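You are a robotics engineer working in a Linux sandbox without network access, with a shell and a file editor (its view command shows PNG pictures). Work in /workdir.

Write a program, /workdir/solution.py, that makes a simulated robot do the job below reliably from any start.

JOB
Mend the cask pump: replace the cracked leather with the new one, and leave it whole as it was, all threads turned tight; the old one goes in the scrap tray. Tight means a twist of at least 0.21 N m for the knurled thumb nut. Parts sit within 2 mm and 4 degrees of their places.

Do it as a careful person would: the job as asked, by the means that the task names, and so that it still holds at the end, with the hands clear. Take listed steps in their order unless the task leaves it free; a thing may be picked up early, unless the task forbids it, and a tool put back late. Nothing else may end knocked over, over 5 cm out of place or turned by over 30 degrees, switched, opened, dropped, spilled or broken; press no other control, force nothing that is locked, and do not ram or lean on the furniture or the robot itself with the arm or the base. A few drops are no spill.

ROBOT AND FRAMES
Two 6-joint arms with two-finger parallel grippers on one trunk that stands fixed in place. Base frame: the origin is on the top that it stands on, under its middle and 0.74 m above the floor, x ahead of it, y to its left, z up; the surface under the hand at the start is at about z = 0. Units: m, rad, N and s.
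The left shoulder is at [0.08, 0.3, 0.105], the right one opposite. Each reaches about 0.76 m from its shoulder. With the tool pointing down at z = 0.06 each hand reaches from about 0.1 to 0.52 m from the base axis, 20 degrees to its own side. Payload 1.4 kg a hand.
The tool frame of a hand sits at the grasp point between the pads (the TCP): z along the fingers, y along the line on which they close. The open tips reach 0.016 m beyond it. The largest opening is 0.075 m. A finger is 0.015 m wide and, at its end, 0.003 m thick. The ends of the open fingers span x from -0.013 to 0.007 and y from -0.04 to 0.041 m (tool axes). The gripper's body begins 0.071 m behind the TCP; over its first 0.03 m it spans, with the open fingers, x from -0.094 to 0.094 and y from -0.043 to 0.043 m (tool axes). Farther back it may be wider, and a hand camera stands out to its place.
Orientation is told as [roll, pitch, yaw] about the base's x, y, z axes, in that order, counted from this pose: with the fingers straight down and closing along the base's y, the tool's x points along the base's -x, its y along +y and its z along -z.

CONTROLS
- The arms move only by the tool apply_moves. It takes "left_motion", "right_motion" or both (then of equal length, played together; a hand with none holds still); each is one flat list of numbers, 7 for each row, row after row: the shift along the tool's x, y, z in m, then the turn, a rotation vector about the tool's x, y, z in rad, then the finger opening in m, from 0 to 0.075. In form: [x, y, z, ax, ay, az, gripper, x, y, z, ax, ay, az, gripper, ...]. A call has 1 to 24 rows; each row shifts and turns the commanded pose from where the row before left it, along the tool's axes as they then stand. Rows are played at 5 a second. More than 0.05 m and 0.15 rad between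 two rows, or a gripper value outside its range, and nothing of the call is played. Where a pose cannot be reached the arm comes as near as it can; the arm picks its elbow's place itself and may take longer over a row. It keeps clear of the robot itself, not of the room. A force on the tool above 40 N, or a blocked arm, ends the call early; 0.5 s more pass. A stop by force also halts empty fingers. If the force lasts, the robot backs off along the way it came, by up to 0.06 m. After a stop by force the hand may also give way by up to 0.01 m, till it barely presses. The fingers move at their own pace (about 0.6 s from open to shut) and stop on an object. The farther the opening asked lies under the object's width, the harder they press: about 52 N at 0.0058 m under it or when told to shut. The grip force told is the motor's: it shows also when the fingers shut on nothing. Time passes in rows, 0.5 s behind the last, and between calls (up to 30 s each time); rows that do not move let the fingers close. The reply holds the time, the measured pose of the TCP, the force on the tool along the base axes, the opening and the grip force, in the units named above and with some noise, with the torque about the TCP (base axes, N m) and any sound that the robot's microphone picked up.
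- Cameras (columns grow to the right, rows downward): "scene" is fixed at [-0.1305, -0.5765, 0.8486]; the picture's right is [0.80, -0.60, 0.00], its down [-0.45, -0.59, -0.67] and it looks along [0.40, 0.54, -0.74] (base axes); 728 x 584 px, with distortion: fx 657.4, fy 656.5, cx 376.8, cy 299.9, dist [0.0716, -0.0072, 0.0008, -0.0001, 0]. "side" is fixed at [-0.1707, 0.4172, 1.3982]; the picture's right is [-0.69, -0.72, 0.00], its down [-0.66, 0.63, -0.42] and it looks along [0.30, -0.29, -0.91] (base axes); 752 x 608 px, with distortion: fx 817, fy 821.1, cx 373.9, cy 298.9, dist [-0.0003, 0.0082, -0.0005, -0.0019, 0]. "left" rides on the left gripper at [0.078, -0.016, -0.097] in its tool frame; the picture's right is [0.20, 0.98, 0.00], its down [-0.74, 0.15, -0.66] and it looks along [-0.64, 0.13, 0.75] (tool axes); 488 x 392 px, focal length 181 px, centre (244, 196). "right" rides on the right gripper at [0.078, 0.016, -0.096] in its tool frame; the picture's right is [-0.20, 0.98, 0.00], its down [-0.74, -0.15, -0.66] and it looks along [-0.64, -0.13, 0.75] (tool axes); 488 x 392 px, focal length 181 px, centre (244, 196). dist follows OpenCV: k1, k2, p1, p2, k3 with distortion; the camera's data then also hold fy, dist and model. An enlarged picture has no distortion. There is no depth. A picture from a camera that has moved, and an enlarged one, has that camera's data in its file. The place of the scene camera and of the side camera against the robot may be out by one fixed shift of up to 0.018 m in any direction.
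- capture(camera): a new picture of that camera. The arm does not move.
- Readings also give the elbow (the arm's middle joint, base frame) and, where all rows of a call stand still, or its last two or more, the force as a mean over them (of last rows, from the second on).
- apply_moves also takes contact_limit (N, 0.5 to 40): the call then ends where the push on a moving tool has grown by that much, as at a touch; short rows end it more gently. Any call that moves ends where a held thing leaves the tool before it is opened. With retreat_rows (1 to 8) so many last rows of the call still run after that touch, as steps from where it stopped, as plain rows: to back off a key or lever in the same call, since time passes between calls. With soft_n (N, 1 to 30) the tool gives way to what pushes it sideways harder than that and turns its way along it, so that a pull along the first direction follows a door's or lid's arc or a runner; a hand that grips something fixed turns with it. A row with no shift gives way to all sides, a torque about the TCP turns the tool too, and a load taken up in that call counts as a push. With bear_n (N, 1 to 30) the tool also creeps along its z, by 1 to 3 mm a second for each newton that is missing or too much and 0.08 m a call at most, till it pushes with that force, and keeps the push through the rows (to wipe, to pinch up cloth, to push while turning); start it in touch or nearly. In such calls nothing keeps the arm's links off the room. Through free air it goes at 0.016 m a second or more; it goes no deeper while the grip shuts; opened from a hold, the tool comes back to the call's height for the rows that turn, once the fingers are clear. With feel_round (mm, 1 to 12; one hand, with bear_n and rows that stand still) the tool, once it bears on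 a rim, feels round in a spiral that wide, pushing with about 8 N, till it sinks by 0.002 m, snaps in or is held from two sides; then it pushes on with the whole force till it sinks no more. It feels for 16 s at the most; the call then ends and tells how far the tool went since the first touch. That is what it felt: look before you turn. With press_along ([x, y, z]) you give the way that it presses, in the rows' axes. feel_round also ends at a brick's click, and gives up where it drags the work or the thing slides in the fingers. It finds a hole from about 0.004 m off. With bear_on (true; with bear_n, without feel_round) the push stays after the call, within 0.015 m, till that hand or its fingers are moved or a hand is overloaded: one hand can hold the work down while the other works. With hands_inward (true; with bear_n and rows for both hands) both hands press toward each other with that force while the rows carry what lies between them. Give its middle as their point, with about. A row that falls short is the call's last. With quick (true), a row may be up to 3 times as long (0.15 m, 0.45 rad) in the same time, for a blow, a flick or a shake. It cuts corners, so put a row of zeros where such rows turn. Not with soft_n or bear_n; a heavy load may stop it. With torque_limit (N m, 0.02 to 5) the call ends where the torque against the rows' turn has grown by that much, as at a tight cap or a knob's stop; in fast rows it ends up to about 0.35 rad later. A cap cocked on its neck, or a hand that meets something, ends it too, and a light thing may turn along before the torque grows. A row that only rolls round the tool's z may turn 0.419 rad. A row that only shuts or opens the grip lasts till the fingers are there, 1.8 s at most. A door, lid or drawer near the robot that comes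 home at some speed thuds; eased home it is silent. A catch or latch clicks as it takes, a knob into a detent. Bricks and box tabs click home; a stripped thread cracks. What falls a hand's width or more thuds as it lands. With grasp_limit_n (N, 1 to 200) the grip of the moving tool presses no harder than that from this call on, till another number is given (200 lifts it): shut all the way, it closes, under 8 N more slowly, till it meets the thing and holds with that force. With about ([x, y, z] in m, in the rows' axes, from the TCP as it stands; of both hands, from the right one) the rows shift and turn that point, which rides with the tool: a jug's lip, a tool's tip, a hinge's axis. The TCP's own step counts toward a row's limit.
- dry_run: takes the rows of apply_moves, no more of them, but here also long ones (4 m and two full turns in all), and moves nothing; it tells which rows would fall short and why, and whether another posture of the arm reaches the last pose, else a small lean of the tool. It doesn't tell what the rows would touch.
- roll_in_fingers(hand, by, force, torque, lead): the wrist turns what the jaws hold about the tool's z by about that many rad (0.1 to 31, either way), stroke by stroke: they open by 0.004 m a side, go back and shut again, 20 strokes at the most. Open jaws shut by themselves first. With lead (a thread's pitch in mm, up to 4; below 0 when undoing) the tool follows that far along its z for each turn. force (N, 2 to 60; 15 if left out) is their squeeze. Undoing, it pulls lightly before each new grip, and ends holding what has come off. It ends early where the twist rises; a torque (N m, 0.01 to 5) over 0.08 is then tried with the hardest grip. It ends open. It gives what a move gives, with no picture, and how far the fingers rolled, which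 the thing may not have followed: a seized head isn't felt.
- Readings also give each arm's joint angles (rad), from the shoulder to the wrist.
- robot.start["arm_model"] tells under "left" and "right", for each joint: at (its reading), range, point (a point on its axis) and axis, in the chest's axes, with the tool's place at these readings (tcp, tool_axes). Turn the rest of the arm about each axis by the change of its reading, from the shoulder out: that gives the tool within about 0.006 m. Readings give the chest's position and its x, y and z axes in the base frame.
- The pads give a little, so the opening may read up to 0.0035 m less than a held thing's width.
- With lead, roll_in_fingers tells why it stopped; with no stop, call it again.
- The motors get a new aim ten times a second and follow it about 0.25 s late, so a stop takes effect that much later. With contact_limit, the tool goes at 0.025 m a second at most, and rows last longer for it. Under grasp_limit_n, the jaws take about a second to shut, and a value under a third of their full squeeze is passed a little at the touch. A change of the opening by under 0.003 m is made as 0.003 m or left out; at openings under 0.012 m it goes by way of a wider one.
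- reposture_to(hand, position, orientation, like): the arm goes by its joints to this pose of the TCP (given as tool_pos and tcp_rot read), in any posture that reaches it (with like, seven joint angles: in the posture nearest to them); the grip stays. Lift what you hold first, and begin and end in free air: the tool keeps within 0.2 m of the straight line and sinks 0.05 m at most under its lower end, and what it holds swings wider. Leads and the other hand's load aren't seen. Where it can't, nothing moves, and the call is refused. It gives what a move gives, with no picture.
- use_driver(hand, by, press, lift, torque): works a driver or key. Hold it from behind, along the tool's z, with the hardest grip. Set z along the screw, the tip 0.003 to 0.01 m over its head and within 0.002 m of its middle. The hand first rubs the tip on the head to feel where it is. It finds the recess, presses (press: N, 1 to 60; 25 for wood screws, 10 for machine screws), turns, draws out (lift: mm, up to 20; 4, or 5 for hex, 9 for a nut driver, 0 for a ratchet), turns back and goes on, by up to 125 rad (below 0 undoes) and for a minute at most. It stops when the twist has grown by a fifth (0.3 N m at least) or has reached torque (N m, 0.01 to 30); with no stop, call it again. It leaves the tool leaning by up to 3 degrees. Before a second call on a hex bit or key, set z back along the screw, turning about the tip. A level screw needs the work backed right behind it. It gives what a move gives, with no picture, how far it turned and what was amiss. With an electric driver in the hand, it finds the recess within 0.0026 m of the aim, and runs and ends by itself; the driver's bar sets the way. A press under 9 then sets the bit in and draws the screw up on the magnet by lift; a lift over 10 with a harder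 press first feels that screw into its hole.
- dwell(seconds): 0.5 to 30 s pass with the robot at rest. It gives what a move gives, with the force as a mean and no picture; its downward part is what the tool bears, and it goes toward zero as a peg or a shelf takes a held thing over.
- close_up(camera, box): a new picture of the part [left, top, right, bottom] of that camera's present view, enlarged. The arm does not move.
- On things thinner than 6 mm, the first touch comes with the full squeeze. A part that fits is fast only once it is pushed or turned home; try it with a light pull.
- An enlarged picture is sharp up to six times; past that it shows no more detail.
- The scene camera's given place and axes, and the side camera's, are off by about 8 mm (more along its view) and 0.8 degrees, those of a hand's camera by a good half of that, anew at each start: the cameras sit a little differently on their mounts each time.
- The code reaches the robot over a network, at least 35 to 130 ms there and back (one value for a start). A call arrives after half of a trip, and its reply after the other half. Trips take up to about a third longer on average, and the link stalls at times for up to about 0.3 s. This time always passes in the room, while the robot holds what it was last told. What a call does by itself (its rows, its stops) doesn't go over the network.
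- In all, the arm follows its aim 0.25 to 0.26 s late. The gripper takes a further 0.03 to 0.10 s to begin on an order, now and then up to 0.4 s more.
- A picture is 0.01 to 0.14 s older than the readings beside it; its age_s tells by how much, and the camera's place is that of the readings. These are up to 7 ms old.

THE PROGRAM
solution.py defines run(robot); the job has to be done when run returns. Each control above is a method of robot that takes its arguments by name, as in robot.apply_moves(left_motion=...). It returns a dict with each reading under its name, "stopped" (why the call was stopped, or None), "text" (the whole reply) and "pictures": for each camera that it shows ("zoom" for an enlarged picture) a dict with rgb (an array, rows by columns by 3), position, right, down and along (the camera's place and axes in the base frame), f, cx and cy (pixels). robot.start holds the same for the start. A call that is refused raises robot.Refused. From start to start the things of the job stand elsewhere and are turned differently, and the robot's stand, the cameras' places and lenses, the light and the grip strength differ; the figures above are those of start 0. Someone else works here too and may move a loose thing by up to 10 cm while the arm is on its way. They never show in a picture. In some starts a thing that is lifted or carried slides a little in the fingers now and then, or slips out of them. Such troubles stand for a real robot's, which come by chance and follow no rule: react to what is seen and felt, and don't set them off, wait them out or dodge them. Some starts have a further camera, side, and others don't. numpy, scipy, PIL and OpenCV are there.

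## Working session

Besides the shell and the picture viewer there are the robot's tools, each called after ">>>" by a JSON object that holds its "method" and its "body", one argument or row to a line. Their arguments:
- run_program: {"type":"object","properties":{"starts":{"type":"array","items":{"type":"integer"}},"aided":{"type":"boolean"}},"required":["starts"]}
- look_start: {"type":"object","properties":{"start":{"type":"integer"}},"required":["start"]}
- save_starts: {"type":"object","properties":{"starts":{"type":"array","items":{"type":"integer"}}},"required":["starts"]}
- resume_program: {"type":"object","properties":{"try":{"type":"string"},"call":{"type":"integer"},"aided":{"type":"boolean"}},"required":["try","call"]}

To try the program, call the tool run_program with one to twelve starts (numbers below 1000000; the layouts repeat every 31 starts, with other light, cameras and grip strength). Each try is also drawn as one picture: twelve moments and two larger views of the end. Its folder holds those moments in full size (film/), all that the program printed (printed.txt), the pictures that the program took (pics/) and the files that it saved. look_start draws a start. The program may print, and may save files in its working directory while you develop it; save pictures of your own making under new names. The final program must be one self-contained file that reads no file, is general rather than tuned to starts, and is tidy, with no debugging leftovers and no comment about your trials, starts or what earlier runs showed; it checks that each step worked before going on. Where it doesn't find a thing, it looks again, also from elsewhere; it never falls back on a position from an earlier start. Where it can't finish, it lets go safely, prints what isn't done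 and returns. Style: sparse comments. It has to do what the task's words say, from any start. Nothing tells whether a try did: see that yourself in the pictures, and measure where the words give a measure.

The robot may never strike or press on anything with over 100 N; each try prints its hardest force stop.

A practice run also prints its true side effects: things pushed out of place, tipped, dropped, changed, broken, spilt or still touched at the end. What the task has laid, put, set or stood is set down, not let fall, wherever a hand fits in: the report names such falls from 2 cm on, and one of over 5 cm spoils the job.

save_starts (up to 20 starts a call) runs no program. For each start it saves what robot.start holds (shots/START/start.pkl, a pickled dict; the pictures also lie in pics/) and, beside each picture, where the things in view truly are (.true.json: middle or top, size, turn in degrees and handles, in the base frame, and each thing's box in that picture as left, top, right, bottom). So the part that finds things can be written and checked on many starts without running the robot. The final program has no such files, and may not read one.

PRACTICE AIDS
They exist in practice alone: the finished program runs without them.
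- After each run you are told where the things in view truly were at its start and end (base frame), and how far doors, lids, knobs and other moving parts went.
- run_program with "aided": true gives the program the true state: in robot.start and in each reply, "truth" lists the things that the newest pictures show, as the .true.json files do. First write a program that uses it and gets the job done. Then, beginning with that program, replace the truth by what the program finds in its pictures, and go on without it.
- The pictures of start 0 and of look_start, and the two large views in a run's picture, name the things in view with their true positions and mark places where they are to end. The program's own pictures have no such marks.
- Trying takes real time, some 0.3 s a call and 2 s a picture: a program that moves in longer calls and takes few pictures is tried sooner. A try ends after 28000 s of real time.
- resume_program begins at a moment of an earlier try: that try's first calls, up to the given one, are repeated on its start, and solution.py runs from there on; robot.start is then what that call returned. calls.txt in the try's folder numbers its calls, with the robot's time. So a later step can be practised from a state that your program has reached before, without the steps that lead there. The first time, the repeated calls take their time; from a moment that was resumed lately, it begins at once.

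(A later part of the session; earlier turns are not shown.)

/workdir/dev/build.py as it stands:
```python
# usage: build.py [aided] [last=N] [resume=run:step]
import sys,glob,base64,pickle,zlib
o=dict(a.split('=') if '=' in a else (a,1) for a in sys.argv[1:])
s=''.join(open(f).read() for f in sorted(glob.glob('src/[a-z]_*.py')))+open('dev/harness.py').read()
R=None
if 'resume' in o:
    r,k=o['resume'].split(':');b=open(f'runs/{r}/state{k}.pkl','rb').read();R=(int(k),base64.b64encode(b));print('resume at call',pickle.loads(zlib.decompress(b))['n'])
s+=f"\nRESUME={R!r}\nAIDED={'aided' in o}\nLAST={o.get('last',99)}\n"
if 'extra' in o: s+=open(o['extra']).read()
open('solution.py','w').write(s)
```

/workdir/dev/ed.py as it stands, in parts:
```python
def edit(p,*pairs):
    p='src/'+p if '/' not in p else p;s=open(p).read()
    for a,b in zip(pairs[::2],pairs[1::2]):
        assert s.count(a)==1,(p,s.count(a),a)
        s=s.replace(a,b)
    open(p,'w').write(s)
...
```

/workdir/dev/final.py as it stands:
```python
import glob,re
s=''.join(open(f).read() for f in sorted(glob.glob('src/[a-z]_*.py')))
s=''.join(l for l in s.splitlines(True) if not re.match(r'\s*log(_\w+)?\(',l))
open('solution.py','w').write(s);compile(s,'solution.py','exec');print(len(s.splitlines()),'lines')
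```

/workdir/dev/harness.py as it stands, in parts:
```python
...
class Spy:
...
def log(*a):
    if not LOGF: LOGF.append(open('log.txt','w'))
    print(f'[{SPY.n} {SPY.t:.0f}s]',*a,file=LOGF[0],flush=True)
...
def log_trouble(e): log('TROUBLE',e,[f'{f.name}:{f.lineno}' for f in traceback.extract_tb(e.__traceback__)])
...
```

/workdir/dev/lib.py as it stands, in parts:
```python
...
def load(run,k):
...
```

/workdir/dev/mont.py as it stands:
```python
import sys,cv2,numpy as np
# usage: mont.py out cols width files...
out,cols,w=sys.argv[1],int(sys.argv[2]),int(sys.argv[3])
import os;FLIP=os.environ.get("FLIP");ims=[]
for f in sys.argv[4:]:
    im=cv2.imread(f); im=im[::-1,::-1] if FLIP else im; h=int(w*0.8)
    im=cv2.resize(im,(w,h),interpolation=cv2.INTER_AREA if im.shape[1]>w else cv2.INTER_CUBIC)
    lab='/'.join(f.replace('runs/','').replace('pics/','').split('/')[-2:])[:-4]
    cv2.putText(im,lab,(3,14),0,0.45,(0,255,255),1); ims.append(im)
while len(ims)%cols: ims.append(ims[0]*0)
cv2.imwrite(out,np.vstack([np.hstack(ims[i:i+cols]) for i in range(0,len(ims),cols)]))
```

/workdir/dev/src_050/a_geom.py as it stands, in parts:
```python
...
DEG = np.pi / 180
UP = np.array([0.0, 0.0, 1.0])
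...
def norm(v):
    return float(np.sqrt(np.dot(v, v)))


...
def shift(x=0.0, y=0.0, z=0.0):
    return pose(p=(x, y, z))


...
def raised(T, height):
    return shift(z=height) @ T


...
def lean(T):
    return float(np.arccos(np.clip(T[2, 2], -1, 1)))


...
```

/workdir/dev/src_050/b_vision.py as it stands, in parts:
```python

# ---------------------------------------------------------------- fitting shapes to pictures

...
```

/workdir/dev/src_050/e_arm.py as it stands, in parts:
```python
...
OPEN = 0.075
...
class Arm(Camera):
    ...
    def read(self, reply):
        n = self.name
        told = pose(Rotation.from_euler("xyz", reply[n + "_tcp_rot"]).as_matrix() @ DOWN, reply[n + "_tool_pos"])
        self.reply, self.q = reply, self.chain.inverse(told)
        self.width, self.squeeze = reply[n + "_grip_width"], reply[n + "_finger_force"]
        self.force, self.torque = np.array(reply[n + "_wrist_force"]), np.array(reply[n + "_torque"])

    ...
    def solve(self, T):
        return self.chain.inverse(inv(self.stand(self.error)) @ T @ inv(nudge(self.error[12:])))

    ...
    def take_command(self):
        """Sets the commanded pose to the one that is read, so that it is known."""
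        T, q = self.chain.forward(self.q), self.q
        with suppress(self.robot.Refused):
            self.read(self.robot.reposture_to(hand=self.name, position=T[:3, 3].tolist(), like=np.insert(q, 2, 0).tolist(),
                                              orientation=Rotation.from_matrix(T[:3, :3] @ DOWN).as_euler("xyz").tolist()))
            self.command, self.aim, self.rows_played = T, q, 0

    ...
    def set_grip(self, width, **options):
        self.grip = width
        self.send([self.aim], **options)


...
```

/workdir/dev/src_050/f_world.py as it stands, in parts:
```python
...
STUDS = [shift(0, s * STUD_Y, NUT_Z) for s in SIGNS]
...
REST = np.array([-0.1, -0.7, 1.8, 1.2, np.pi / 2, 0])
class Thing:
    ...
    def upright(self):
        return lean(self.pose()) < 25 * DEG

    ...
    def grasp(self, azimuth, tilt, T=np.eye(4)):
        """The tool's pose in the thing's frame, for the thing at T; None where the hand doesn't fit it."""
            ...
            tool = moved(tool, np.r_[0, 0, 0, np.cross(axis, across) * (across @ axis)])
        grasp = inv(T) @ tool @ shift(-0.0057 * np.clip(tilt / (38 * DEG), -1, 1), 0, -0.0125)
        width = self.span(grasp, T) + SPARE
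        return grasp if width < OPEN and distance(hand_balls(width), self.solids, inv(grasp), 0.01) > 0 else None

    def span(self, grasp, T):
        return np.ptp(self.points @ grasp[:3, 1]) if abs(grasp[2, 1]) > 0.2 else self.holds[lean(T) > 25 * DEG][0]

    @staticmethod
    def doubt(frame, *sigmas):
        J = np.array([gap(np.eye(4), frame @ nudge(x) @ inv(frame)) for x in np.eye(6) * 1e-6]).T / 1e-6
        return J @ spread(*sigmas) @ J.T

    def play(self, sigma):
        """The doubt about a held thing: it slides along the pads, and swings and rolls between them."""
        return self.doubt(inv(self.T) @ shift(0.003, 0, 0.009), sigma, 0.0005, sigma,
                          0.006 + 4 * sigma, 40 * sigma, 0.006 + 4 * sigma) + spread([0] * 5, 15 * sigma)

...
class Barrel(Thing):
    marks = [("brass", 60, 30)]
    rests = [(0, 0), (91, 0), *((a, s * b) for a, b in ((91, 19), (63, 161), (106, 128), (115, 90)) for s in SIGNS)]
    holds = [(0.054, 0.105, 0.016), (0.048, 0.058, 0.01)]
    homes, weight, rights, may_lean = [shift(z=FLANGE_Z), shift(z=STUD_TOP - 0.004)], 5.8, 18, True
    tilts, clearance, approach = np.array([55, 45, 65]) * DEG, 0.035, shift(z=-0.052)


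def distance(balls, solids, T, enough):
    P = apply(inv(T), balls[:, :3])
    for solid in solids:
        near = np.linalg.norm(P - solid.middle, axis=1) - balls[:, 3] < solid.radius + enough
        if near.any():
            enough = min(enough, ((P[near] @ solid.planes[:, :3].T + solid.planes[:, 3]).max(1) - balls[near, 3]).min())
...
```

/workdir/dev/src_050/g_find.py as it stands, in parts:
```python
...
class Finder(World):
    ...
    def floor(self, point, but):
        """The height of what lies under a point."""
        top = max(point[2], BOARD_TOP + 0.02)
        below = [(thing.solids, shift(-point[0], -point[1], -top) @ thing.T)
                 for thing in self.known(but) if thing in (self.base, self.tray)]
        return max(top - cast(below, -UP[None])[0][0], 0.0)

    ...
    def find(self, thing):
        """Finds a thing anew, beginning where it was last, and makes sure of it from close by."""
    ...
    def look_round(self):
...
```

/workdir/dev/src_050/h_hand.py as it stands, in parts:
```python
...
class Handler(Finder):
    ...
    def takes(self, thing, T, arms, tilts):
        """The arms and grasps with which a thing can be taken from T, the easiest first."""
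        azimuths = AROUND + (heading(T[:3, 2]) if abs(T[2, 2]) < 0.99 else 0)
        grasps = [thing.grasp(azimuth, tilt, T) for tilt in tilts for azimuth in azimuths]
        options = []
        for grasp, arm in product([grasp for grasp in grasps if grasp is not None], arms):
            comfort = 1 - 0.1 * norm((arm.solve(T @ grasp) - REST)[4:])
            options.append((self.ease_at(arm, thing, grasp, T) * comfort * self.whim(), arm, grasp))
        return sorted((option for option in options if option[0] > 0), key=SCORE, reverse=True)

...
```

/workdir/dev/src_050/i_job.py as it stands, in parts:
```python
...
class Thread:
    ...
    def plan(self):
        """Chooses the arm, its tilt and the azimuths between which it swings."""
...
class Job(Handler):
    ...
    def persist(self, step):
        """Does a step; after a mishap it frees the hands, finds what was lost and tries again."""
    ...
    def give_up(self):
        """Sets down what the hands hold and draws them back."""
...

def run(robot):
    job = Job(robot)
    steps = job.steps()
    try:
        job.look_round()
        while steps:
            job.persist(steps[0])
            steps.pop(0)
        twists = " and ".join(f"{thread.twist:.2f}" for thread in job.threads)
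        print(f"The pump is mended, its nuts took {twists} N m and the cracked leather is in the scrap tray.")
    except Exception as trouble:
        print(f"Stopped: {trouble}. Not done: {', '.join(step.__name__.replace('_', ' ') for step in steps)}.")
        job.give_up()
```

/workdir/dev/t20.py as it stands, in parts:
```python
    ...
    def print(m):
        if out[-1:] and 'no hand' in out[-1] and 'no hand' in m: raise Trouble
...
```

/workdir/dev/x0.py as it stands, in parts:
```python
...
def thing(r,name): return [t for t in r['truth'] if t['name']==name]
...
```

```bash
cd /workdir && cat > /tmp/e3.py <<'EOF'
exec(open('dev/ed.py').read())
edit('g_find.py',
'if thing in (self.base, self.tray)]','if thing in (self.base, self.barrel, self.tray) and thing.upright()]')
edit('f_world.py',
'''    @staticmethod
    def doubt(frame''','''    def firmness(self, grasp, T):
        return 1.0

    @staticmethod
    def doubt(frame''',
'''0.035, shift(z=-0.052)

''','''0.035, shift(z=-0.052)

    def firmness(self, grasp, T):
        """Jaws that close along the T-handle meet its ends before the cap, the more so the steeper the hand is."""
        overlap = np.clip((abs(grasp[0, 1]) - 0.7) / 0.25, 0, 1) ** 2 * (lean(T) < 25 * DEG)
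        return 1 - overlap * (0.95 if lean(grasp) > 120 * DEG else 0.5)

''')
edit('h_hand.py',
'comfort = 1 - 0.1 * norm((arm.solve(T @ grasp) - REST)[4:])',
'comfort = thing.firmness(grasp, T) * (1 - 0.1 * norm((arm.solve(T @ grasp) - REST)[4:]))')
EOF
python /tmp/e3.py && export OMP_NUM_THREADS=1 OPENBLAS_NUM_THREADS=1 && timeout 560 python dev/t20.py plain 0 > /tmp/t20.txt 2>&1; python - <<'EOF'
import re
for l in open('/tmp/t20.txt'):
    print(' '.join(l.split()[:4]), re.findall(r'barrel [LR] [\d.]+ -?\d+ \d+|!![^;]*|anyhow[^;]*',l))
EOF
```

```text
0 ok 19s 0.5 ['barrel R 0.98 45 45', 'barrel R 0.98 37 45']
1 ok 24s -0.3 ['barrel L 0.99 -30 45', 'barrel L 0.89 12 45']
2 ok 26s 0.5 ['barrel R 0.96 45 65', 'barrel R 0.74 43 65']
3 ok 32s 0.5 ['barrel L 0.98 -30 45', 'barrel L 1.0 -29 45']
4 ok 17s 0.5 ['barrel R 0.94 45 55', 'barrel R 0.99 47 65']
5 ok 22s 0.5 ['barrel L 0.98 -30 45', 'barrel L 0.91 -27 45']
6 ok 18s 0.5 ['barrel L 0.96 -45 45', 'barrel L 0.96 -41 45']
7 ok 16s 0.5 ['barrel L 0.96 -30 55', 'barrel L 0.93 -21 45']
8 ok 17s 0.5 ['barrel R 0.99 45 55', 'barrel R 0.99 42 55']
9 ok 26s -0.3 ['barrel L 0.99 -30 55', 'barrel L 0.92 -28 45']
10 ok 32s -2.7 ['barrel L 0.96 -45 65', 'barrel R 0.95 31 65']
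11 ok 31s 0.5 ['barrel L 0.95 -30 55', 'barrel L 0.93 -36 45']
12 ok 19s 0.5 ['barrel L 0.98 -30 45', 'barrel L 0.99 -35 45']
13 ok 34s 0.5 ['barrel L 0.97 -45 65', 'barrel L 0.91 -42 45']
14 ok 20s 0.5 ['barrel L 0.99 -30 65', 'barrel L 0.93 -41 65']
15 ok 23s -0.1 ['barrel L 1.0 -45 65', 'barrel R 0.95 50 65']
16 ok 19s 0.5 ['barrel L 0.99 -30 65', 'barrel L 0.94 -41 65']
17 ok 18s 0.5 ['barrel L 0.99 -30 55', 'barrel L 0.93 -21 45']
18 ok 31s -0.3 ['barrel L 0.99 -30 55', 'barrel L 0.92 -21 45']
19 ok 16s 0.5 ['barrel R 1.0 45 65']
20 ok 23s 0.5 ['barrel L 0.99 -45 55', 'barrel L 0.9 -45 55']
21 ok 33s 0.5 ['barrel L 0.99 -30 55', 'barrel L 0.93 -21 45']
22 ok 15s 0.5 ['barrel R 1.0 45 65']
23 ok 30s 0.5 ['barrel R 1.0 45 65']
24 ok 19s -3.1 ['barrel L 1.0 -45 45', 'barrel L 0.98 -39 45']
25 ok 24s 0.5 ['barrel L 0.97 -45 55', 'barrel L 0.99 -41 65']
26 ok 36s 0.5 ['barrel R 0.95 45 55', 'barrel R 0.83 52 55']
27 ok 22s 0.5 ['barrel L 1.0 -45 45', 'barrel L 0.92 -43 45']
28 ok 22s 0.5 ['barrel L 0.99 -30 65', 'barrel L 0.94 -41 65']
29 ok 16s 0.5 ['barrel R 0.98 45 45', 'barrel R 0.98 37 45']
30 ok 19s 0.5 ['barrel L 1.0 -45 65', 'barrel L 0.96 -30 65']
```

```bash
cd /workdir && python - <<'EOF'
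import pickle,zlib,base64,numpy as np
S=pickle.load(open('shots/8154/start.pkl','rb'))
S['pictures']={k:{**v,'rgb':np.zeros_like(v['rgb'])} for k,v in S['pictures'].items()}
b=base64.b64encode(zlib.compress(pickle.dumps(S)))
open('dev/x30.py','w').write(f'''
def run(robot):
    global SPY,JOB
    SPY=Spy(robot);SPY.start=pickle.loads(zlib.decompress(base64.b64decode({b!r})))
    JOB=job=Job(SPY);job.C=np.array([.357,.15,0])
    for a in job.arms: a.read(robot.start);a.aim=a.q.copy();a.seen_at=a.q.copy()
    try:
        for a in job.arms: a.take_command();a.set_grip(OPEN)
        job.look_round()
        job.nuts[0].T=shift(.232-.357,.014-.15,0);job.nuts[0].parked=True
        job.nuts[1].T=raised(STUDS[1],.02)
        job.persist(job.survey)
        for t in job.threads: t.plan()
        job.find(job.nuts[1]);log('FOUND',job.nuts[1].T[:3,3]*1000,lean(job.nuts[1].T)/DEG)
        job.persist(job.take_off_nuts);log('STATE',job.nuts[1].T[:3,3]*1000,lean(job.nuts[1].T)/DEG)
        print('ALL DONE')
    except Exception as e:
        log_trouble(e);print('GAVE UP',repr(e));job.give_up()
TRIES=4
''')
EOF
python dev/build.py extra=dev/x30.py
```

```text
(no output)
```

>>> {"method": "resume_program", "body": {
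  "try": "052_start8154",
  "call": 818,
  "aided": true
}}

```text
start 8154: the program ran to its end; ended at 1464 s after 160 calls; force stops 0; side effects: none; picture: runs/054_start8154/film.png
truly, at the start (base frame, m): new leather middle [0.214, 0.188, 0.01], turned 76.0 degrees; pump barrel middle [0.339, 0.15, 0.151], turned -90.0 degrees; knurled thumb nut middle [0.357, 0.214, 0.089], turned -90.0 degrees; knurled thumb nut middle [0.357, 0.086, 0.089], turned -90.0 degrees; scrap top [0.317, -0.12, 0.004], turned -90.0 degrees; leaflet middle [0.562, 0.332, 0.133], turned -79.0 degrees; scrap tray middle [0.317, -0.12, 0.011], turned -90.0 degrees
truly, at the end (base frame, m): new leather middle [0.214, 0.188, 0.01], turned 76.0 degrees; pump barrel middle [0.339, 0.15, 0.151], turned -90.0 degrees; knurled thumb nut middle [0.232, 0.014, 0.009], turned -173.0 degrees; knurled thumb nut middle [0.385, -0.36, 0.009], turned -173.0 degrees; scrap top [0.317, -0.12, 0.004], turned -90.0 degrees; scrap tray middle [0.317, -0.12, 0.011], turned -90.0 degrees; leaflet middle [0.562, 0.332, 0.133], turned -79.0 degrees
ALL DONE
```

```bash
cd /workdir && cp dev/final_050.py solution.py; d=$(ls -d runs/* | tail -1); echo $d; grep -v "TEXT\|trim" $d/log.txt | sed -n '/strokes/,$p' | cut -c1-220 | head -70
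```

```text
runs/054_start8154
[54 1279s] strokes left 45 -85 -40 7.0
[54 1279s] strokes right 45 40 115 10.5
[58 1292s] look l OK q0.85/109 [-2.3 -3.7 -4.1] 
[59 1292s] match nut from [-138.4 -141.1  149.1] q0.31 at [ -2.3 -59.   90.4] lean 1 yaw -1  err[-10.4  -7.9   5.9] true tilt 90
[60 1292s] match nut from [-138.4 -141.1  149. ] q0.50 at [ -0.5 -79.2  79.9] lean 9 yaw -1  err[ -7.3 -28.2  -4.7] true tilt 90
[65 1300s] match nut from [-381.8 -299.5 1023.4] q0.76 at [  8.5 -56.8  83.9] lean 90 yaw 56  err[ 5.   1.4 -9.1] true tilt 90
[66 1300s] match nut from [-381.8 -299.5 1023.4] q0.36 at [162.6 -46.6  14.1] lean 90 yaw 106  err[152.7  12.7 -78.9] true tilt 90
[67 1300s] match nut from [-381.8 -299.5 1023.4] q0.22 at [-21.7  12.   44.6] lean 90 yaw 148  err[-37.   67.4 -48.4] true tilt 90
[68 1300s] match nut from [-381.8 -299.5 1023.4] q0.40 at [42.4 74.3 30.4] lean 46 yaw 118  err[ 31.5 130.7 -56.7] true tilt 90
[70 1300s] match nut from [ 148.7 -601.9  846.3] q0.38 at [163.3 -42.1   6.8] lean 46 yaw 105  err[153.6  14.8 -80.3] true tilt 90
[71 1300s] match nut from [ 148.7 -601.9  846.3] q0.46 at [-36.8 -21.3  44.2] lean 90 yaw -156  err[-37.1  33.4 -48.8] true tilt 90
[72 1300s] match nut from [ 148.7 -601.9  846.3] q0.40 at [ 47.1 -83.9  14.1] lean 90 yaw 94  err[ 39.1 -41.4 -78.9] true tilt 90
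[73 1300s] match nut from [ 148.7 -601.9  846.3] q0.20 at [61.2 12.2 13.9] lean 90 yaw -179  err[ 44.7  63.1 -79.1] true tilt 90
[77 1331s] match nut from [-144.  -133.8  161.7] q0.81 at [  5.  -56.9  92.6] lean 90 yaw -110  err[ 1.4  1.4 -0.4] true tilt 90
[77 1331s] FOUND [  5.  -56.9  93.9] 90.0000000000573
[77 1331s] turn up sites 15 takes 7
[77 1331s] turn up nut right 90 95 50 -0.0 [ -22.9 -498.3   15.3]
[83 1354s] look r OK q0.98/214 [ 1.6 -1.1  2.3]  | nut q0.79/57 d[ 1.   0.7 -2.5  2.4 -1.4 -0.2] at[  3.1 -58.7  92.8] lean 89.9 err[-0.5 -0.4 -0.1] true tilt 90
[86 1356s] look r OK q0.96/289 [-0.5  0.3 -1. ]  | nut q0.76/79 d[-0.1 -0.   0.4  8.1  1.6  0.7] at[  3.3 -58.3  92.9] lean 90.0 err[-0.2 -0.1 -0.1] true tilt 90
[88 1358s] look r OK q0.97/265 [ 0.6 -0.5  0.9]  | nut q0.83/69 d[ 0.   0.1  0.1 19.7 -1.  -0.3] at[  3.3 -58.2  92.9] lean 90.0 err[-0.1 -0.1 -0.1] true tilt 90
[100 1376s] look r OK q0.50/22 [ 0.1 -0.   0.3]  | nut q0.73/67 d[ 0.7 -0.1 -0.8 -0.1 -3.5  1. ] at[ -24.7 -498.    27.6] lean 95.2 err[-2.8 -1.1 -2.1] true tilt 95
[102 1378s] look r OK q0.80/25 [ 2.2 -0.5  1.9]  | nut q0.77/75 d[-0.   0.  -0.5 -1.  -4.   0.8] at[ -20.  -500.1   26.4] lean 94.4 err[ 0.  -2.2 -0.3] true tilt 95
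[103 1380s] lowered nut [-0.7 -1.2 -2.6 -4.6  1.7 -2. ] [-0.4 -2.1  4.9]
[108 1386s] look r OK q0.25/16 [ 1.7 -0.5  2.2]  | nut q0.71/129 d[  0.1   2.4  -0.3 -15.8   0.5  -0. ] at[ -26.3 -499.3   13.8] lean 90.0 err[-2.5 -2.3  0.8] true tilt 90
[108 1386s] turn up sites 15 takes 106
[108 1386s] turn up nut right 90 10 35 0.0 [ -21.6 -519.4    1.6]
[111 1397s] look r OK q0.00/0 [-0.   0.1  0.7]  | nut q0.77/31 d[ 0.  -1.9 -1.9  2.3  3.2 -0. ] at[ -25.2 -501.7   13.8] lean 90.2 err[-1.3 -4.7  0.8] true tilt 90
[114 1399s] look r OK q0.00/0 [-0.  -0.3 -0.1]  | nut q0.57/60 d[-0.   0.1  0.3 -9.2  0.9 -0. ] at[ -25.1 -501.4   13.8] lean 90.3 err[-1.4 -4.4  0.8] true tilt 90
[116 1401s] look r OK q0.00/0 [ 0.1 -0.1 -0.1]  | nut q0.88/52 d[-0.   0.1  0.1 -1.3  0.2 -0. ] at[ -25.2 -501.2   13.8] lean 90.3 err[-1.4 -4.2  0.8] true tilt 90
[127 1418s] look r OK q0.30/20 [-0.2  0.1 -0. ]  | nut q1.00/32 d[ 0.1  0.1 -0.   0.9  7.7 -0.2] at[ -21.3 -516.4   15.4] lean 11.4 err[-1.5 -2.9 -1.2] true tilt 11
[129 1420s] look r OK q0.81/27 [ 2.  -0.3  1.9]  | nut q1.00/48 d[-0.3  0.2 -0.1  1.9  6.7 -0.4] at[ -18.1 -516.2   11.7] lean 10.9 err[-0.3 -3.8  1. ] true tilt 11
[130 1422s] lowered nut [ 0.7 -1.4  0.1 -5.9  1.5 -3.2] [-0.9 -0.5  3.4]
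[135 1427s] look r OK q0.05/19 [ 0.9 -0.3 -0.2]  | nut q0.96/98 d[-0.4  2.6  0.   0.5  0.9  0.1] at[ -21.  -515.     0.1] lean 0.1 err[-2.  -2.  -0.4] true tilt 0
[135 1427s] take nut right 0.71 -35 42
[138 1437s] look r OK q0.00/3 [-0.   0.   0.1]  | nut q0.91/66 d[-1.5 -2.5 -0.   0.3  0.4 -0. ] at[ -19.3 -517.4    0.1] lean 0.1 err[-0.3 -4.4 -0.4] true tilt 0
[141 1439s] look r OK q0.00/0 [0.1 0.  0.7]  | nut q0.93/91 d[-1.1  0.1 -0.1  0.5  0.9 -0.1] at[ -19.9 -518.3   -0. ] lean 0.1 err[-0.8 -5.3 -0.5] true tilt 0
[143 1441s] look r OK q0.00/0 [-0.2 -0.6 -0.1]  | nut q0.96/103 d[0.9 0.1 0.  0.6 1.4 0.1] at[ -19.6 -517.5    0. ] lean 0.2 err[-0.6 -4.5 -0.5] true tilt 0
[152 1455s] look r OK q0.00/0 [ 0.  0. -0.]  | nut q0.71/62 d[-0.4  0.2 -0.9  1.1  3.  -0. ] at[  27.6 -516.    10.7] lean 1.1 err[ 1.8 -6.1  0.2] true tilt 2
[154 1457s] look r OK q0.00/0 [-0. -0.  0.]  | nut q0.87/71 d[-0.2  0.2 -0.1  1.8  3.  -0. ] at[  27.1 -519.1    7.4] lean 0.9 err[ 2.2 -7.1 -0.1] true tilt 1
[155 1459s] lowered nut [ 1.3  1.  -0.6  1.2 -7.3  1.3] [-1.7 -0.4  2.5]
[160 1463s] look r OK q0.00/0 [ 0.2  0.  -0.3]  | nut q0.91/95 d[-0.5  0.4  0.  -0.4  0.7 -0.3] at[  29.6 -517.2    0. ] lean 0.0 err[ 1.6 -7.2 -0.5] true tilt 0
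[160 1463s] STATE [  29.6 -517.2    0. ] 0.044415527521640276
```

```bash
cd /workdir && python dev/final.py && cp solution.py dev/final_055.py && rm -rf dev/src_055 && cp -r src dev/src_055 && python -c "
print([(300+11*i)*31+l for i,l in enumerate([2,4,10,15,21,22,25,26,29,0,19,8])])"
```

```text
1988 lines
[9302, 9645, 9992, 10338, 10685, 11027, 11371, 11713, 12057, 12369, 12729, 13059]
```

>>> {"method": "run_program", "body": {
  "starts": [9302,9645,9992,10338,10685,11027,11371,11713,12057,12369,12729,13059]
}}

```text
start 9302: the program ran to its end; ended at 2412 s after 1673 calls; force stops 0; side effects: none; picture: runs/055_start9302/film.png
truly, at the start (base frame, m): new leather middle [0.343, 0.311, 0.01], turned 43.0 degrees; pump barrel middle [0.339, 0.1, 0.151], turned -90.0 degrees; knurled thumb nut middle [0.357, 0.164, 0.089], turned -90.0 degrees; knurled thumb nut middle [0.357, 0.036, 0.089], turned -90.0 degrees; scrap top [0.317, -0.17, 0.004], turned -90.0 degrees; scrap tray middle [0.317, -0.17, 0.011], turned -90.0 degrees; leaflet middle [0.594, 0.321, 0.133], turned -106.0 degrees
truly, at the end (base frame, m): new leather middle [0.356, 0.101, 0.08], turned -48.0 degrees; pump barrel middle [0.339, 0.101, 0.151], turned -89.0 degrees; knurled thumb nut middle [0.357, 0.164, 0.088], turned -87.0 degrees; knurled thumb nut middle [0.357, 0.036, 0.088], turned -59.0 degrees; cracked leather middle [0.319, -0.172, 0.014], turned -119.0 degrees; scrap top [0.317, -0.171, 0.004], turned -90.0 degrees; scrap tray middle [0.317, -0.171, 0.011], turned -90.0 degrees; leaflet middle [0.594, 0.321, 0.133], turned -106.0 degrees
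Held up: the new leather isn't where it should be.
The pump is mended, its nuts took 0.99 and 0.84 N m and the cracked leather is in the scrap tray.

start 9645: the program ran to its end; ended at 2590 s after 1715 calls; force stops 0; side effects: none; picture: runs/055_start9645/film.png
truly, at the start (base frame, m): new leather middle [0.299, 0.184, 0.01], turned 111.0 degrees; pump barrel middle [0.289, 0.05, 0.151], turned -90.0 degrees; knurled thumb nut middle [0.307, 0.114, 0.089], turned -90.0 degrees; knurled thumb nut middle [0.307, -0.014, 0.089], turned -90.0 degrees; scrap top [0.267, -0.22, 0.004], turned -90.0 degrees; leaflet middle [0.585, 0.279, 0.133], turned -88.0 degrees; scrap tray middle [0.267, -0.22, 0.011], turned -90.0 degrees
truly, at the end (base frame, m): new leather middle [0.306, 0.05, 0.08], turned 126.0 degrees; pump barrel middle [0.288, 0.051, 0.151], turned -90.0 degrees; knurled thumb nut middle [0.307, 0.114, 0.088], turned -174.0 degrees; knurled thumb nut middle [0.307, -0.014, 0.088], turned -110.0 degrees; cracked leather middle [0.268, -0.224, 0.014], turned -75.0 degrees; scrap top [0.267, -0.22, 0.004], turned -90.0 degrees; scrap tray middle [0.267, -0.22, 0.011], turned -90.0 degrees; leaflet middle [0.585, 0.279, 0.133], turned -88.0 degrees
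The pump is mended, its nuts took 0.81 and 0.61 N m and the cracked leather is in the scrap tray.

start 9992: the program ran to its end; ended at 2436 s after 1650 calls; force stops 0; side effects: none; picture: runs/055_start9992/film.png
truly, at the start (base frame, m): new leather middle [0.273, 0.221, 0.01], turned 125.0 degrees; pump barrel middle [0.289, 0.05, 0.151], turned -90.0 degrees; knurled thumb nut middle [0.307, 0.114, 0.089], turned -90.0 degrees; knurled thumb nut middle [0.307, -0.014, 0.089], turned -90.0 degrees; scrap top [0.267, -0.22, 0.004], turned -90.0 degrees; scrap tray middle [0.267, -0.22, 0.011], turned -90.0 degrees; leaflet middle [0.48, 0.394, 0.133], turned -105.0 degrees
truly, at the end (base frame, m): new leather middle [0.306, 0.05, 0.08], turned 83.0 degrees; pump barrel middle [0.288, 0.051, 0.151], turned -90.0 degrees; knurled thumb nut middle [0.307, 0.114, 0.088], turned -74.0 degrees; knurled thumb nut middle [0.307, -0.014, 0.088], turned -64.0 degrees; cracked leather middle [0.263, -0.223, 0.014], turned -75.0 degrees; scrap top [0.267, -0.22, 0.004], turned -90.0 degrees; scrap tray middle [0.267, -0.22, 0.011], turned -90.0 degrees; leaflet middle [0.48, 0.394, 0.133], turned -105.0 degrees
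The pump is mended, its nuts took 0.60 and 0.81 N m and the cracked leather is in the scrap tray.

start 10338: the program ran to its end; ended at 2491 s after 1664 calls; force stops 0; side effects: none; picture: runs/055_start10338/film.png
truly, at the start (base frame, m): new leather middle [0.215, 0.193, 0.01], turned -82.0 degrees; pump barrel middle [0.289, 0.05, 0.151], turned -90.0 degrees; knurled thumb nut middle [0.307, 0.114, 0.089], turned -90.0 degrees; knurled thumb nut middle [0.307, -0.014, 0.089], turned -90.0 degrees; scrap top [0.267, -0.22, 0.004], turned -90.0 degrees; leaflet middle [0.522, 0.403, 0.133], turned -94.0 degrees; scrap tray middle [0.267, -0.22, 0.011], turned -90.0 degrees
truly, at the end (base frame, m): new leather middle [0.306, 0.049, 0.08], turned -110.0 degrees; pump barrel middle [0.288, 0.05, 0.151], turned -90.0 degrees; knurled thumb nut middle [0.307, 0.114, 0.088], turned 153.0 degrees; knurled thumb nut middle [0.307, -0.014, 0.088], turned -85.0 degrees; cracked leather middle [0.268, -0.223, 0.014], turned -76.0 degrees; scrap top [0.268, -0.219, 0.004], turned -90.0 degrees; scrap tray middle [0.268, -0.219, 0.011], turned -90.0 degrees; leaflet middle [0.522, 0.403, 0.133], turned -94.0 degrees
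The pump is mended, its nuts took 0.61 and 0.74 N m and the cracked leather is in the scrap tray.

start 10685: the program ran to its end; ended at 2809 s after 2062 calls; force stops 0; side effects: none; picture: runs/055_start10685/film.png
truly, at the start (base frame, m): new leather middle [0.237, 0.208, 0.01], turned 167.0 degrees; pump barrel middle [0.339, 0.1, 0.151], turned -90.0 degrees; knurled thumb nut middle [0.357, 0.164, 0.089], turned -90.0 degrees; knurled thumb nut middle [0.357, 0.036, 0.089], turned -90.0 degrees; scrap top [0.317, -0.17, 0.004], turned -90.0 degrees; scrap tray middle [0.317, -0.17, 0.011], turned -90.0 degrees; leaflet middle [0.627, 0.291, 0.133], turned -87.0 degrees
truly, at the end (base frame, m): new leather middle [0.357, 0.1, 0.08], turned 125.0 degrees; pump barrel middle [0.339, 0.1, 0.151], turned -89.0 degrees; knurled thumb nut middle [0.357, 0.164, 0.088], turned -124.0 degrees; knurled thumb nut middle [0.357, 0.036, 0.088], turned -137.0 degrees; cracked leather middle [0.317, -0.169, 0.014], turned -119.0 degrees; scrap top [0.318, -0.171, 0.004], turned -90.0 degrees; scrap tray middle [0.318, -0.171, 0.011], turned -90.0 degrees; leaflet middle [0.627, 0.291, 0.133], turned -87.0 degrees
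Held up: the nut slipped out.
The pump is mended, its nuts took 0.98 and 0.72 N m and the cracked leather is in the scrap tray.

start 11027: the program ran to its end; ended at 2333 s after 1616 calls; force stops 0; side effects: none; picture: runs/055_start11027/film.png
truly, at the start (base frame, m): new leather middle [0.174, 0.226, 0.01], turned -1.0 degrees; pump barrel middle [0.289, -0.05, 0.151], turned -90.0 degrees; knurled thumb nut middle [0.307, 0.014, 0.089], turned -90.0 degrees; knurled thumb nut middle [0.307, -0.114, 0.089], turned -90.0 degrees; scrap top [0.267, -0.32, 0.004], turned -90.0 degrees; scrap tray middle [0.267, -0.32, 0.011], turned -90.0 degrees; leaflet middle [0.572, 0.147, 0.133], turned -103.0 degrees
truly, at the end (base frame, m): new leather middle [0.308, -0.05, 0.08], turned -72.0 degrees; pump barrel middle [0.288, -0.051, 0.151], turned -90.0 degrees; knurled thumb nut middle [0.307, 0.014, 0.088], turned -129.0 degrees; knurled thumb nut middle [0.307, -0.114, 0.088], turned -117.0 degrees; cracked leather middle [0.268, -0.322, 0.014], turned -90.0 degrees; scrap top [0.267, -0.32, 0.004], turned -90.0 degrees; scrap tray middle [0.267, -0.32, 0.011], turned -90.0 degrees; leaflet middle [0.572, 0.147, 0.133], turned -103.0 degrees
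The pump is mended, its nuts took 0.95 and 0.49 N m and the cracked leather is in the scrap tray.

start 11371: the program ran to its end; ended at 2906 s after 1958 calls; force stops 0; side effects: none; picture: runs/055_start11371/film.png
truly, at the start (base frame, m): new leather middle [0.322, 0.061, 0.01], turned 65.0 degrees; pump barrel middle [0.189, 0.1, 0.151], turned -90.0 degrees; knurled thumb nut middle [0.207, 0.164, 0.089], turned -90.0 degrees; knurled thumb nut middle [0.207, 0.036, 0.089], turned -90.0 degrees; scrap top [0.167, -0.17, 0.004], turned -90.0 degrees; leaflet middle [0.398, 0.472, 0.133], turned -104.0 degrees; scrap tray middle [0.167, -0.17, 0.011], turned -90.0 degrees
truly, at the end (base frame, m): new leather middle [0.206, 0.1, 0.08], turned 79.0 degrees; pump barrel middle [0.188, 0.099, 0.151], turned -90.0 degrees; knurled thumb nut middle [0.207, 0.164, 0.088], turned 179.0 degrees; knurled thumb nut middle [0.207, 0.036, 0.088], turned 162.0 degrees; cracked leather middle [0.168, -0.171, 0.014], turned -105.0 degrees; scrap top [0.168, -0.173, 0.004], turned -90.0 degrees; leaflet middle [0.398, 0.472, 0.133], turned -104.0 degrees; scrap tray middle [0.168, -0.173, 0.011], turned -90.0 degrees
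The pump is mended, its nuts took 0.77 and 0.52 N m and the cracked leather is in the scrap tray.

start 11713: the program ran to its end; ended at 2638 s after 1835 calls; force stops 0; side effects: none; picture: runs/055_start11713/film.png
truly, at the start (base frame, m): new leather middle [0.144, 0.15, 0.01], turned -110.0 degrees; pump barrel middle [0.239, 0.05, 0.151], turned -90.0 degrees; knurled thumb nut middle [0.257, 0.114, 0.089], turned -90.0 degrees; knurled thumb nut middle [0.257, -0.014, 0.089], turned -90.0 degrees; scrap top [0.217, -0.22, 0.004], turned -90.0 degrees; leaflet middle [0.432, 0.426, 0.133], turned -92.0 degrees; scrap tray middle [0.217, -0.22, 0.011], turned -90.0 degrees
truly, at the end (base frame, m): new leather middle [0.257, 0.049, 0.08], turned -124.0 degrees; pump barrel middle [0.238, 0.05, 0.151], turned -90.0 degrees; knurled thumb nut middle [0.257, 0.114, 0.088], turned -83.0 degrees; knurled thumb nut middle [0.257, -0.014, 0.088], turned 91.0 degrees; cracked leather middle [0.217, -0.217, 0.014], turned -180.0 degrees; scrap top [0.217, -0.22, 0.004], turned -90.0 degrees; leaflet middle [0.432, 0.426, 0.133], turned -92.0 degrees; scrap tray middle [0.217, -0.22, 0.011], turned -90.0 degrees
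Held up: the nut slipped out.
The pump is mended, its nuts took 0.91 and 0.50 N m and the cracked leather is in the scrap tray.

start 12057: the program ran to its end; ended at 3025 s after 2258 calls; force stops 0; side effects: none; picture: runs/055_start12057/film.png
truly, at the start (base frame, m): new leather middle [0.216, 0.163, 0.01], turned 168.0 degrees; pump barrel middle [0.239, -0.05, 0.151], turned -90.0 degrees; knurled thumb nut middle [0.257, 0.014, 0.089], turned -90.0 degrees; knurled thumb nut middle [0.257, -0.114, 0.089], turned -90.0 degrees; scrap top [0.217, -0.32, 0.004], turned -90.0 degrees; leaflet middle [0.491, 0.329, 0.133], turned -84.0 degrees; scrap tray middle [0.217, -0.32, 0.011], turned -90.0 degrees
truly, at the end (base frame, m): new leather middle [0.257, -0.05, 0.08], turned -176.0 degrees; pump barrel middle [0.238, -0.049, 0.151], turned -90.0 degrees; knurled thumb nut middle [0.257, 0.014, 0.088], turned -141.0 degrees; knurled thumb nut middle [0.257, -0.114, 0.088], turned -168.0 degrees; cracked leather middle [0.216, -0.319, 0.014], turned 166.0 degrees; scrap top [0.217, -0.32, 0.004], turned -90.0 degrees; scrap tray middle [0.217, -0.32, 0.011], turned -90.0 degrees; leaflet middle [0.491, 0.329, 0.133], turned -84.0 degrees
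Held up: the nut slipped out.
Held up: the nut slipped out.
Held up: the nut isn't where it should be.
Held up: the nut isn't where it should be.
Held up: the nut isn't where it should be.
The pump is mended, its nuts took 0.50 and 0.50 N m and the cracked leather is in the scrap tray.

start 12369: the program ran to its end; ended at 2356 s after 1674 calls; force stops 0; side effects: none; picture: runs/055_start12369/film.png
truly, at the start (base frame, m): new leather middle [0.154, 0.122, 0.01], turned -126.0 degrees; pump barrel middle [0.239, -0.05, 0.151], turned -90.0 degrees; knurled thumb nut middle [0.257, 0.014, 0.089], turned -90.0 degrees; knurled thumb nut middle [0.257, -0.114, 0.089], turned -90.0 degrees; scrap top [0.217, -0.32, 0.004], turned -90.0 degrees; leaflet middle [0.516, 0.344, 0.133], turned -82.0 degrees; scrap tray middle [0.217, -0.32, 0.011], turned -90.0 degrees
truly, at the end (base frame, m): new leather middle [0.256, -0.05, 0.08], turned 143.0 degrees; pump barrel middle [0.239, -0.049, 0.151], turned -90.0 degrees; knurled thumb nut middle [0.257, 0.014, 0.088], turned -117.0 degrees; knurled thumb nut middle [0.257, -0.114, 0.088], turned -85.0 degrees; cracked leather middle [0.216, -0.32, 0.014], turned 166.0 degrees; scrap top [0.217, -0.32, 0.004], turned -90.0 degrees; scrap tray middle [0.217, -0.32, 0.011], turned -90.0 degrees; leaflet middle [0.516, 0.344, 0.133], turned -82.0 degrees
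The pump is mended, its nuts took 0.79 and 0.57 N m and the cracked leather is in the scrap tray.

start 12729: the program ran to its end; ended at 2723 s after 1878 calls; force stops 0; side effects: none; picture: runs/055_start12729/film.png
truly, at the start (base frame, m): new leather middle [0.205, -0.079, 0.01], turned 108.0 degrees; pump barrel middle [0.289, -0.05, 0.151], turned -90.0 degrees; knurled thumb nut middle [0.307, 0.014, 0.089], turned -90.0 degrees; knurled thumb nut middle [0.307, -0.114, 0.089], turned -90.0 degrees; scrap top [0.267, -0.32, 0.004], turned -90.0 degrees; scrap tray middle [0.267, -0.32, 0.011], turned -90.0 degrees; leaflet middle [0.518, 0.138, 0.133], turned -90.0 degrees
truly, at the end (base frame, m): new leather middle [0.306, -0.05, 0.08], turned 112.0 degrees; pump barrel middle [0.289, -0.05, 0.151], turned -89.0 degrees; knurled thumb nut middle [0.307, 0.014, 0.088], turned -145.0 degrees; knurled thumb nut middle [0.307, -0.114, 0.088], turned -127.0 degrees; cracked leather middle [0.267, -0.32, 0.014], turned 165.0 degrees; scrap top [0.267, -0.32, 0.004], turned -90.0 degrees; scrap tray middle [0.267, -0.32, 0.011], turned -90.0 degrees; leaflet middle [0.518, 0.138, 0.133], turned -90.0 degrees
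The pump is mended, its nuts took 0.67 and 0.57 N m and the cracked leather is in the scrap tray.

start 13059: the program ran to its end; ended at 2383 s after 1595 calls; force stops 0; side effects: none; picture: runs/055_start13059/film.png
truly, at the start (base frame, m): new leather middle [0.229, 0.171, 0.01], turned -118.0 degrees; pump barrel middle [0.289, 0.0, 0.151], turned -90.0 degrees; knurled thumb nut middle [0.307, 0.064, 0.089], turned -90.0 degrees; knurled thumb nut middle [0.307, -0.064, 0.089], turned -90.0 degrees; scrap top [0.267, -0.27, 0.004], turned -90.0 degrees; leaflet middle [0.553, 0.204, 0.133], turned -104.0 degrees; scrap tray middle [0.267, -0.27, 0.011], turned -90.0 degrees
truly, at the end (base frame, m): new leather middle [0.307, -0.001, 0.08], turned -164.0 degrees; pump barrel middle [0.289, -0.001, 0.151], turned -90.0 degrees; knurled thumb nut middle [0.307, 0.064, 0.088], turned -106.0 degrees; knurled thumb nut middle [0.307, -0.064, 0.088], turned -121.0 degrees; cracked leather middle [0.267, -0.271, 0.014], turned -75.0 degrees; scrap top [0.267, -0.27, 0.004], turned -90.0 degrees; scrap tray middle [0.267, -0.27, 0.011], turned -90.0 degrees; leaflet middle [0.553, 0.204, 0.133], turned -104.0 degrees
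The pump is mended, its nuts took 0.92 and 0.96 N m and the cracked leather is in the scrap tray.
```

```bash
cd /workdir && cmp solution.py dev/final_055.py && echo same && grep -nE "\blog(_\w+)?\(|open\(|pickle|truth|print\(|start [0-9]" solution.py | grep -v "np.log"; grep -n "#" solution.py | grep -v "# ------" | cut -c1-170; python dev/mont.py /tmp/m.png 4 360 $(for d in runs/055_start*; do ls $d/film/11_*; done)
```

```text
same
1953:                print(f"Held up: {trouble}.")
1985:        print(f"The pump is mended, its nuts took {twists} N m and the cracked leather is in the scrap tray.")
1987:        print(f"Stopped: {trouble}. Not done: {', '.join(step.__name__.replace('_', ' ') for step in steps)}.")
420:# The figures printed on the leaflet, by their corners in cm from its top left.
426:# A finger from its tip up: z, x of its back edge, y of its inner and of its outer face.
955:        hand[:, 2] = np.maximum(hand[:, 2], min(hand[:, 2].min(), BOARD_TOP + 0.003) + 0.004)  # the tips may touch a floor
1391:        if gap(T, arm.tool())[2] > 0.0008 and not thing.over_pump():  # the fingertips stand on the table
1397:        if not thing.over_pump():  # the jaws have centred it
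1660:SHALLOW = 4 * MM  # a seated nut is taken this much higher, so that the fingertips clear the flange
1848:            with suppress(OutOfReach):  # there is more room once the barrel is off
```

View /tmp/m.png

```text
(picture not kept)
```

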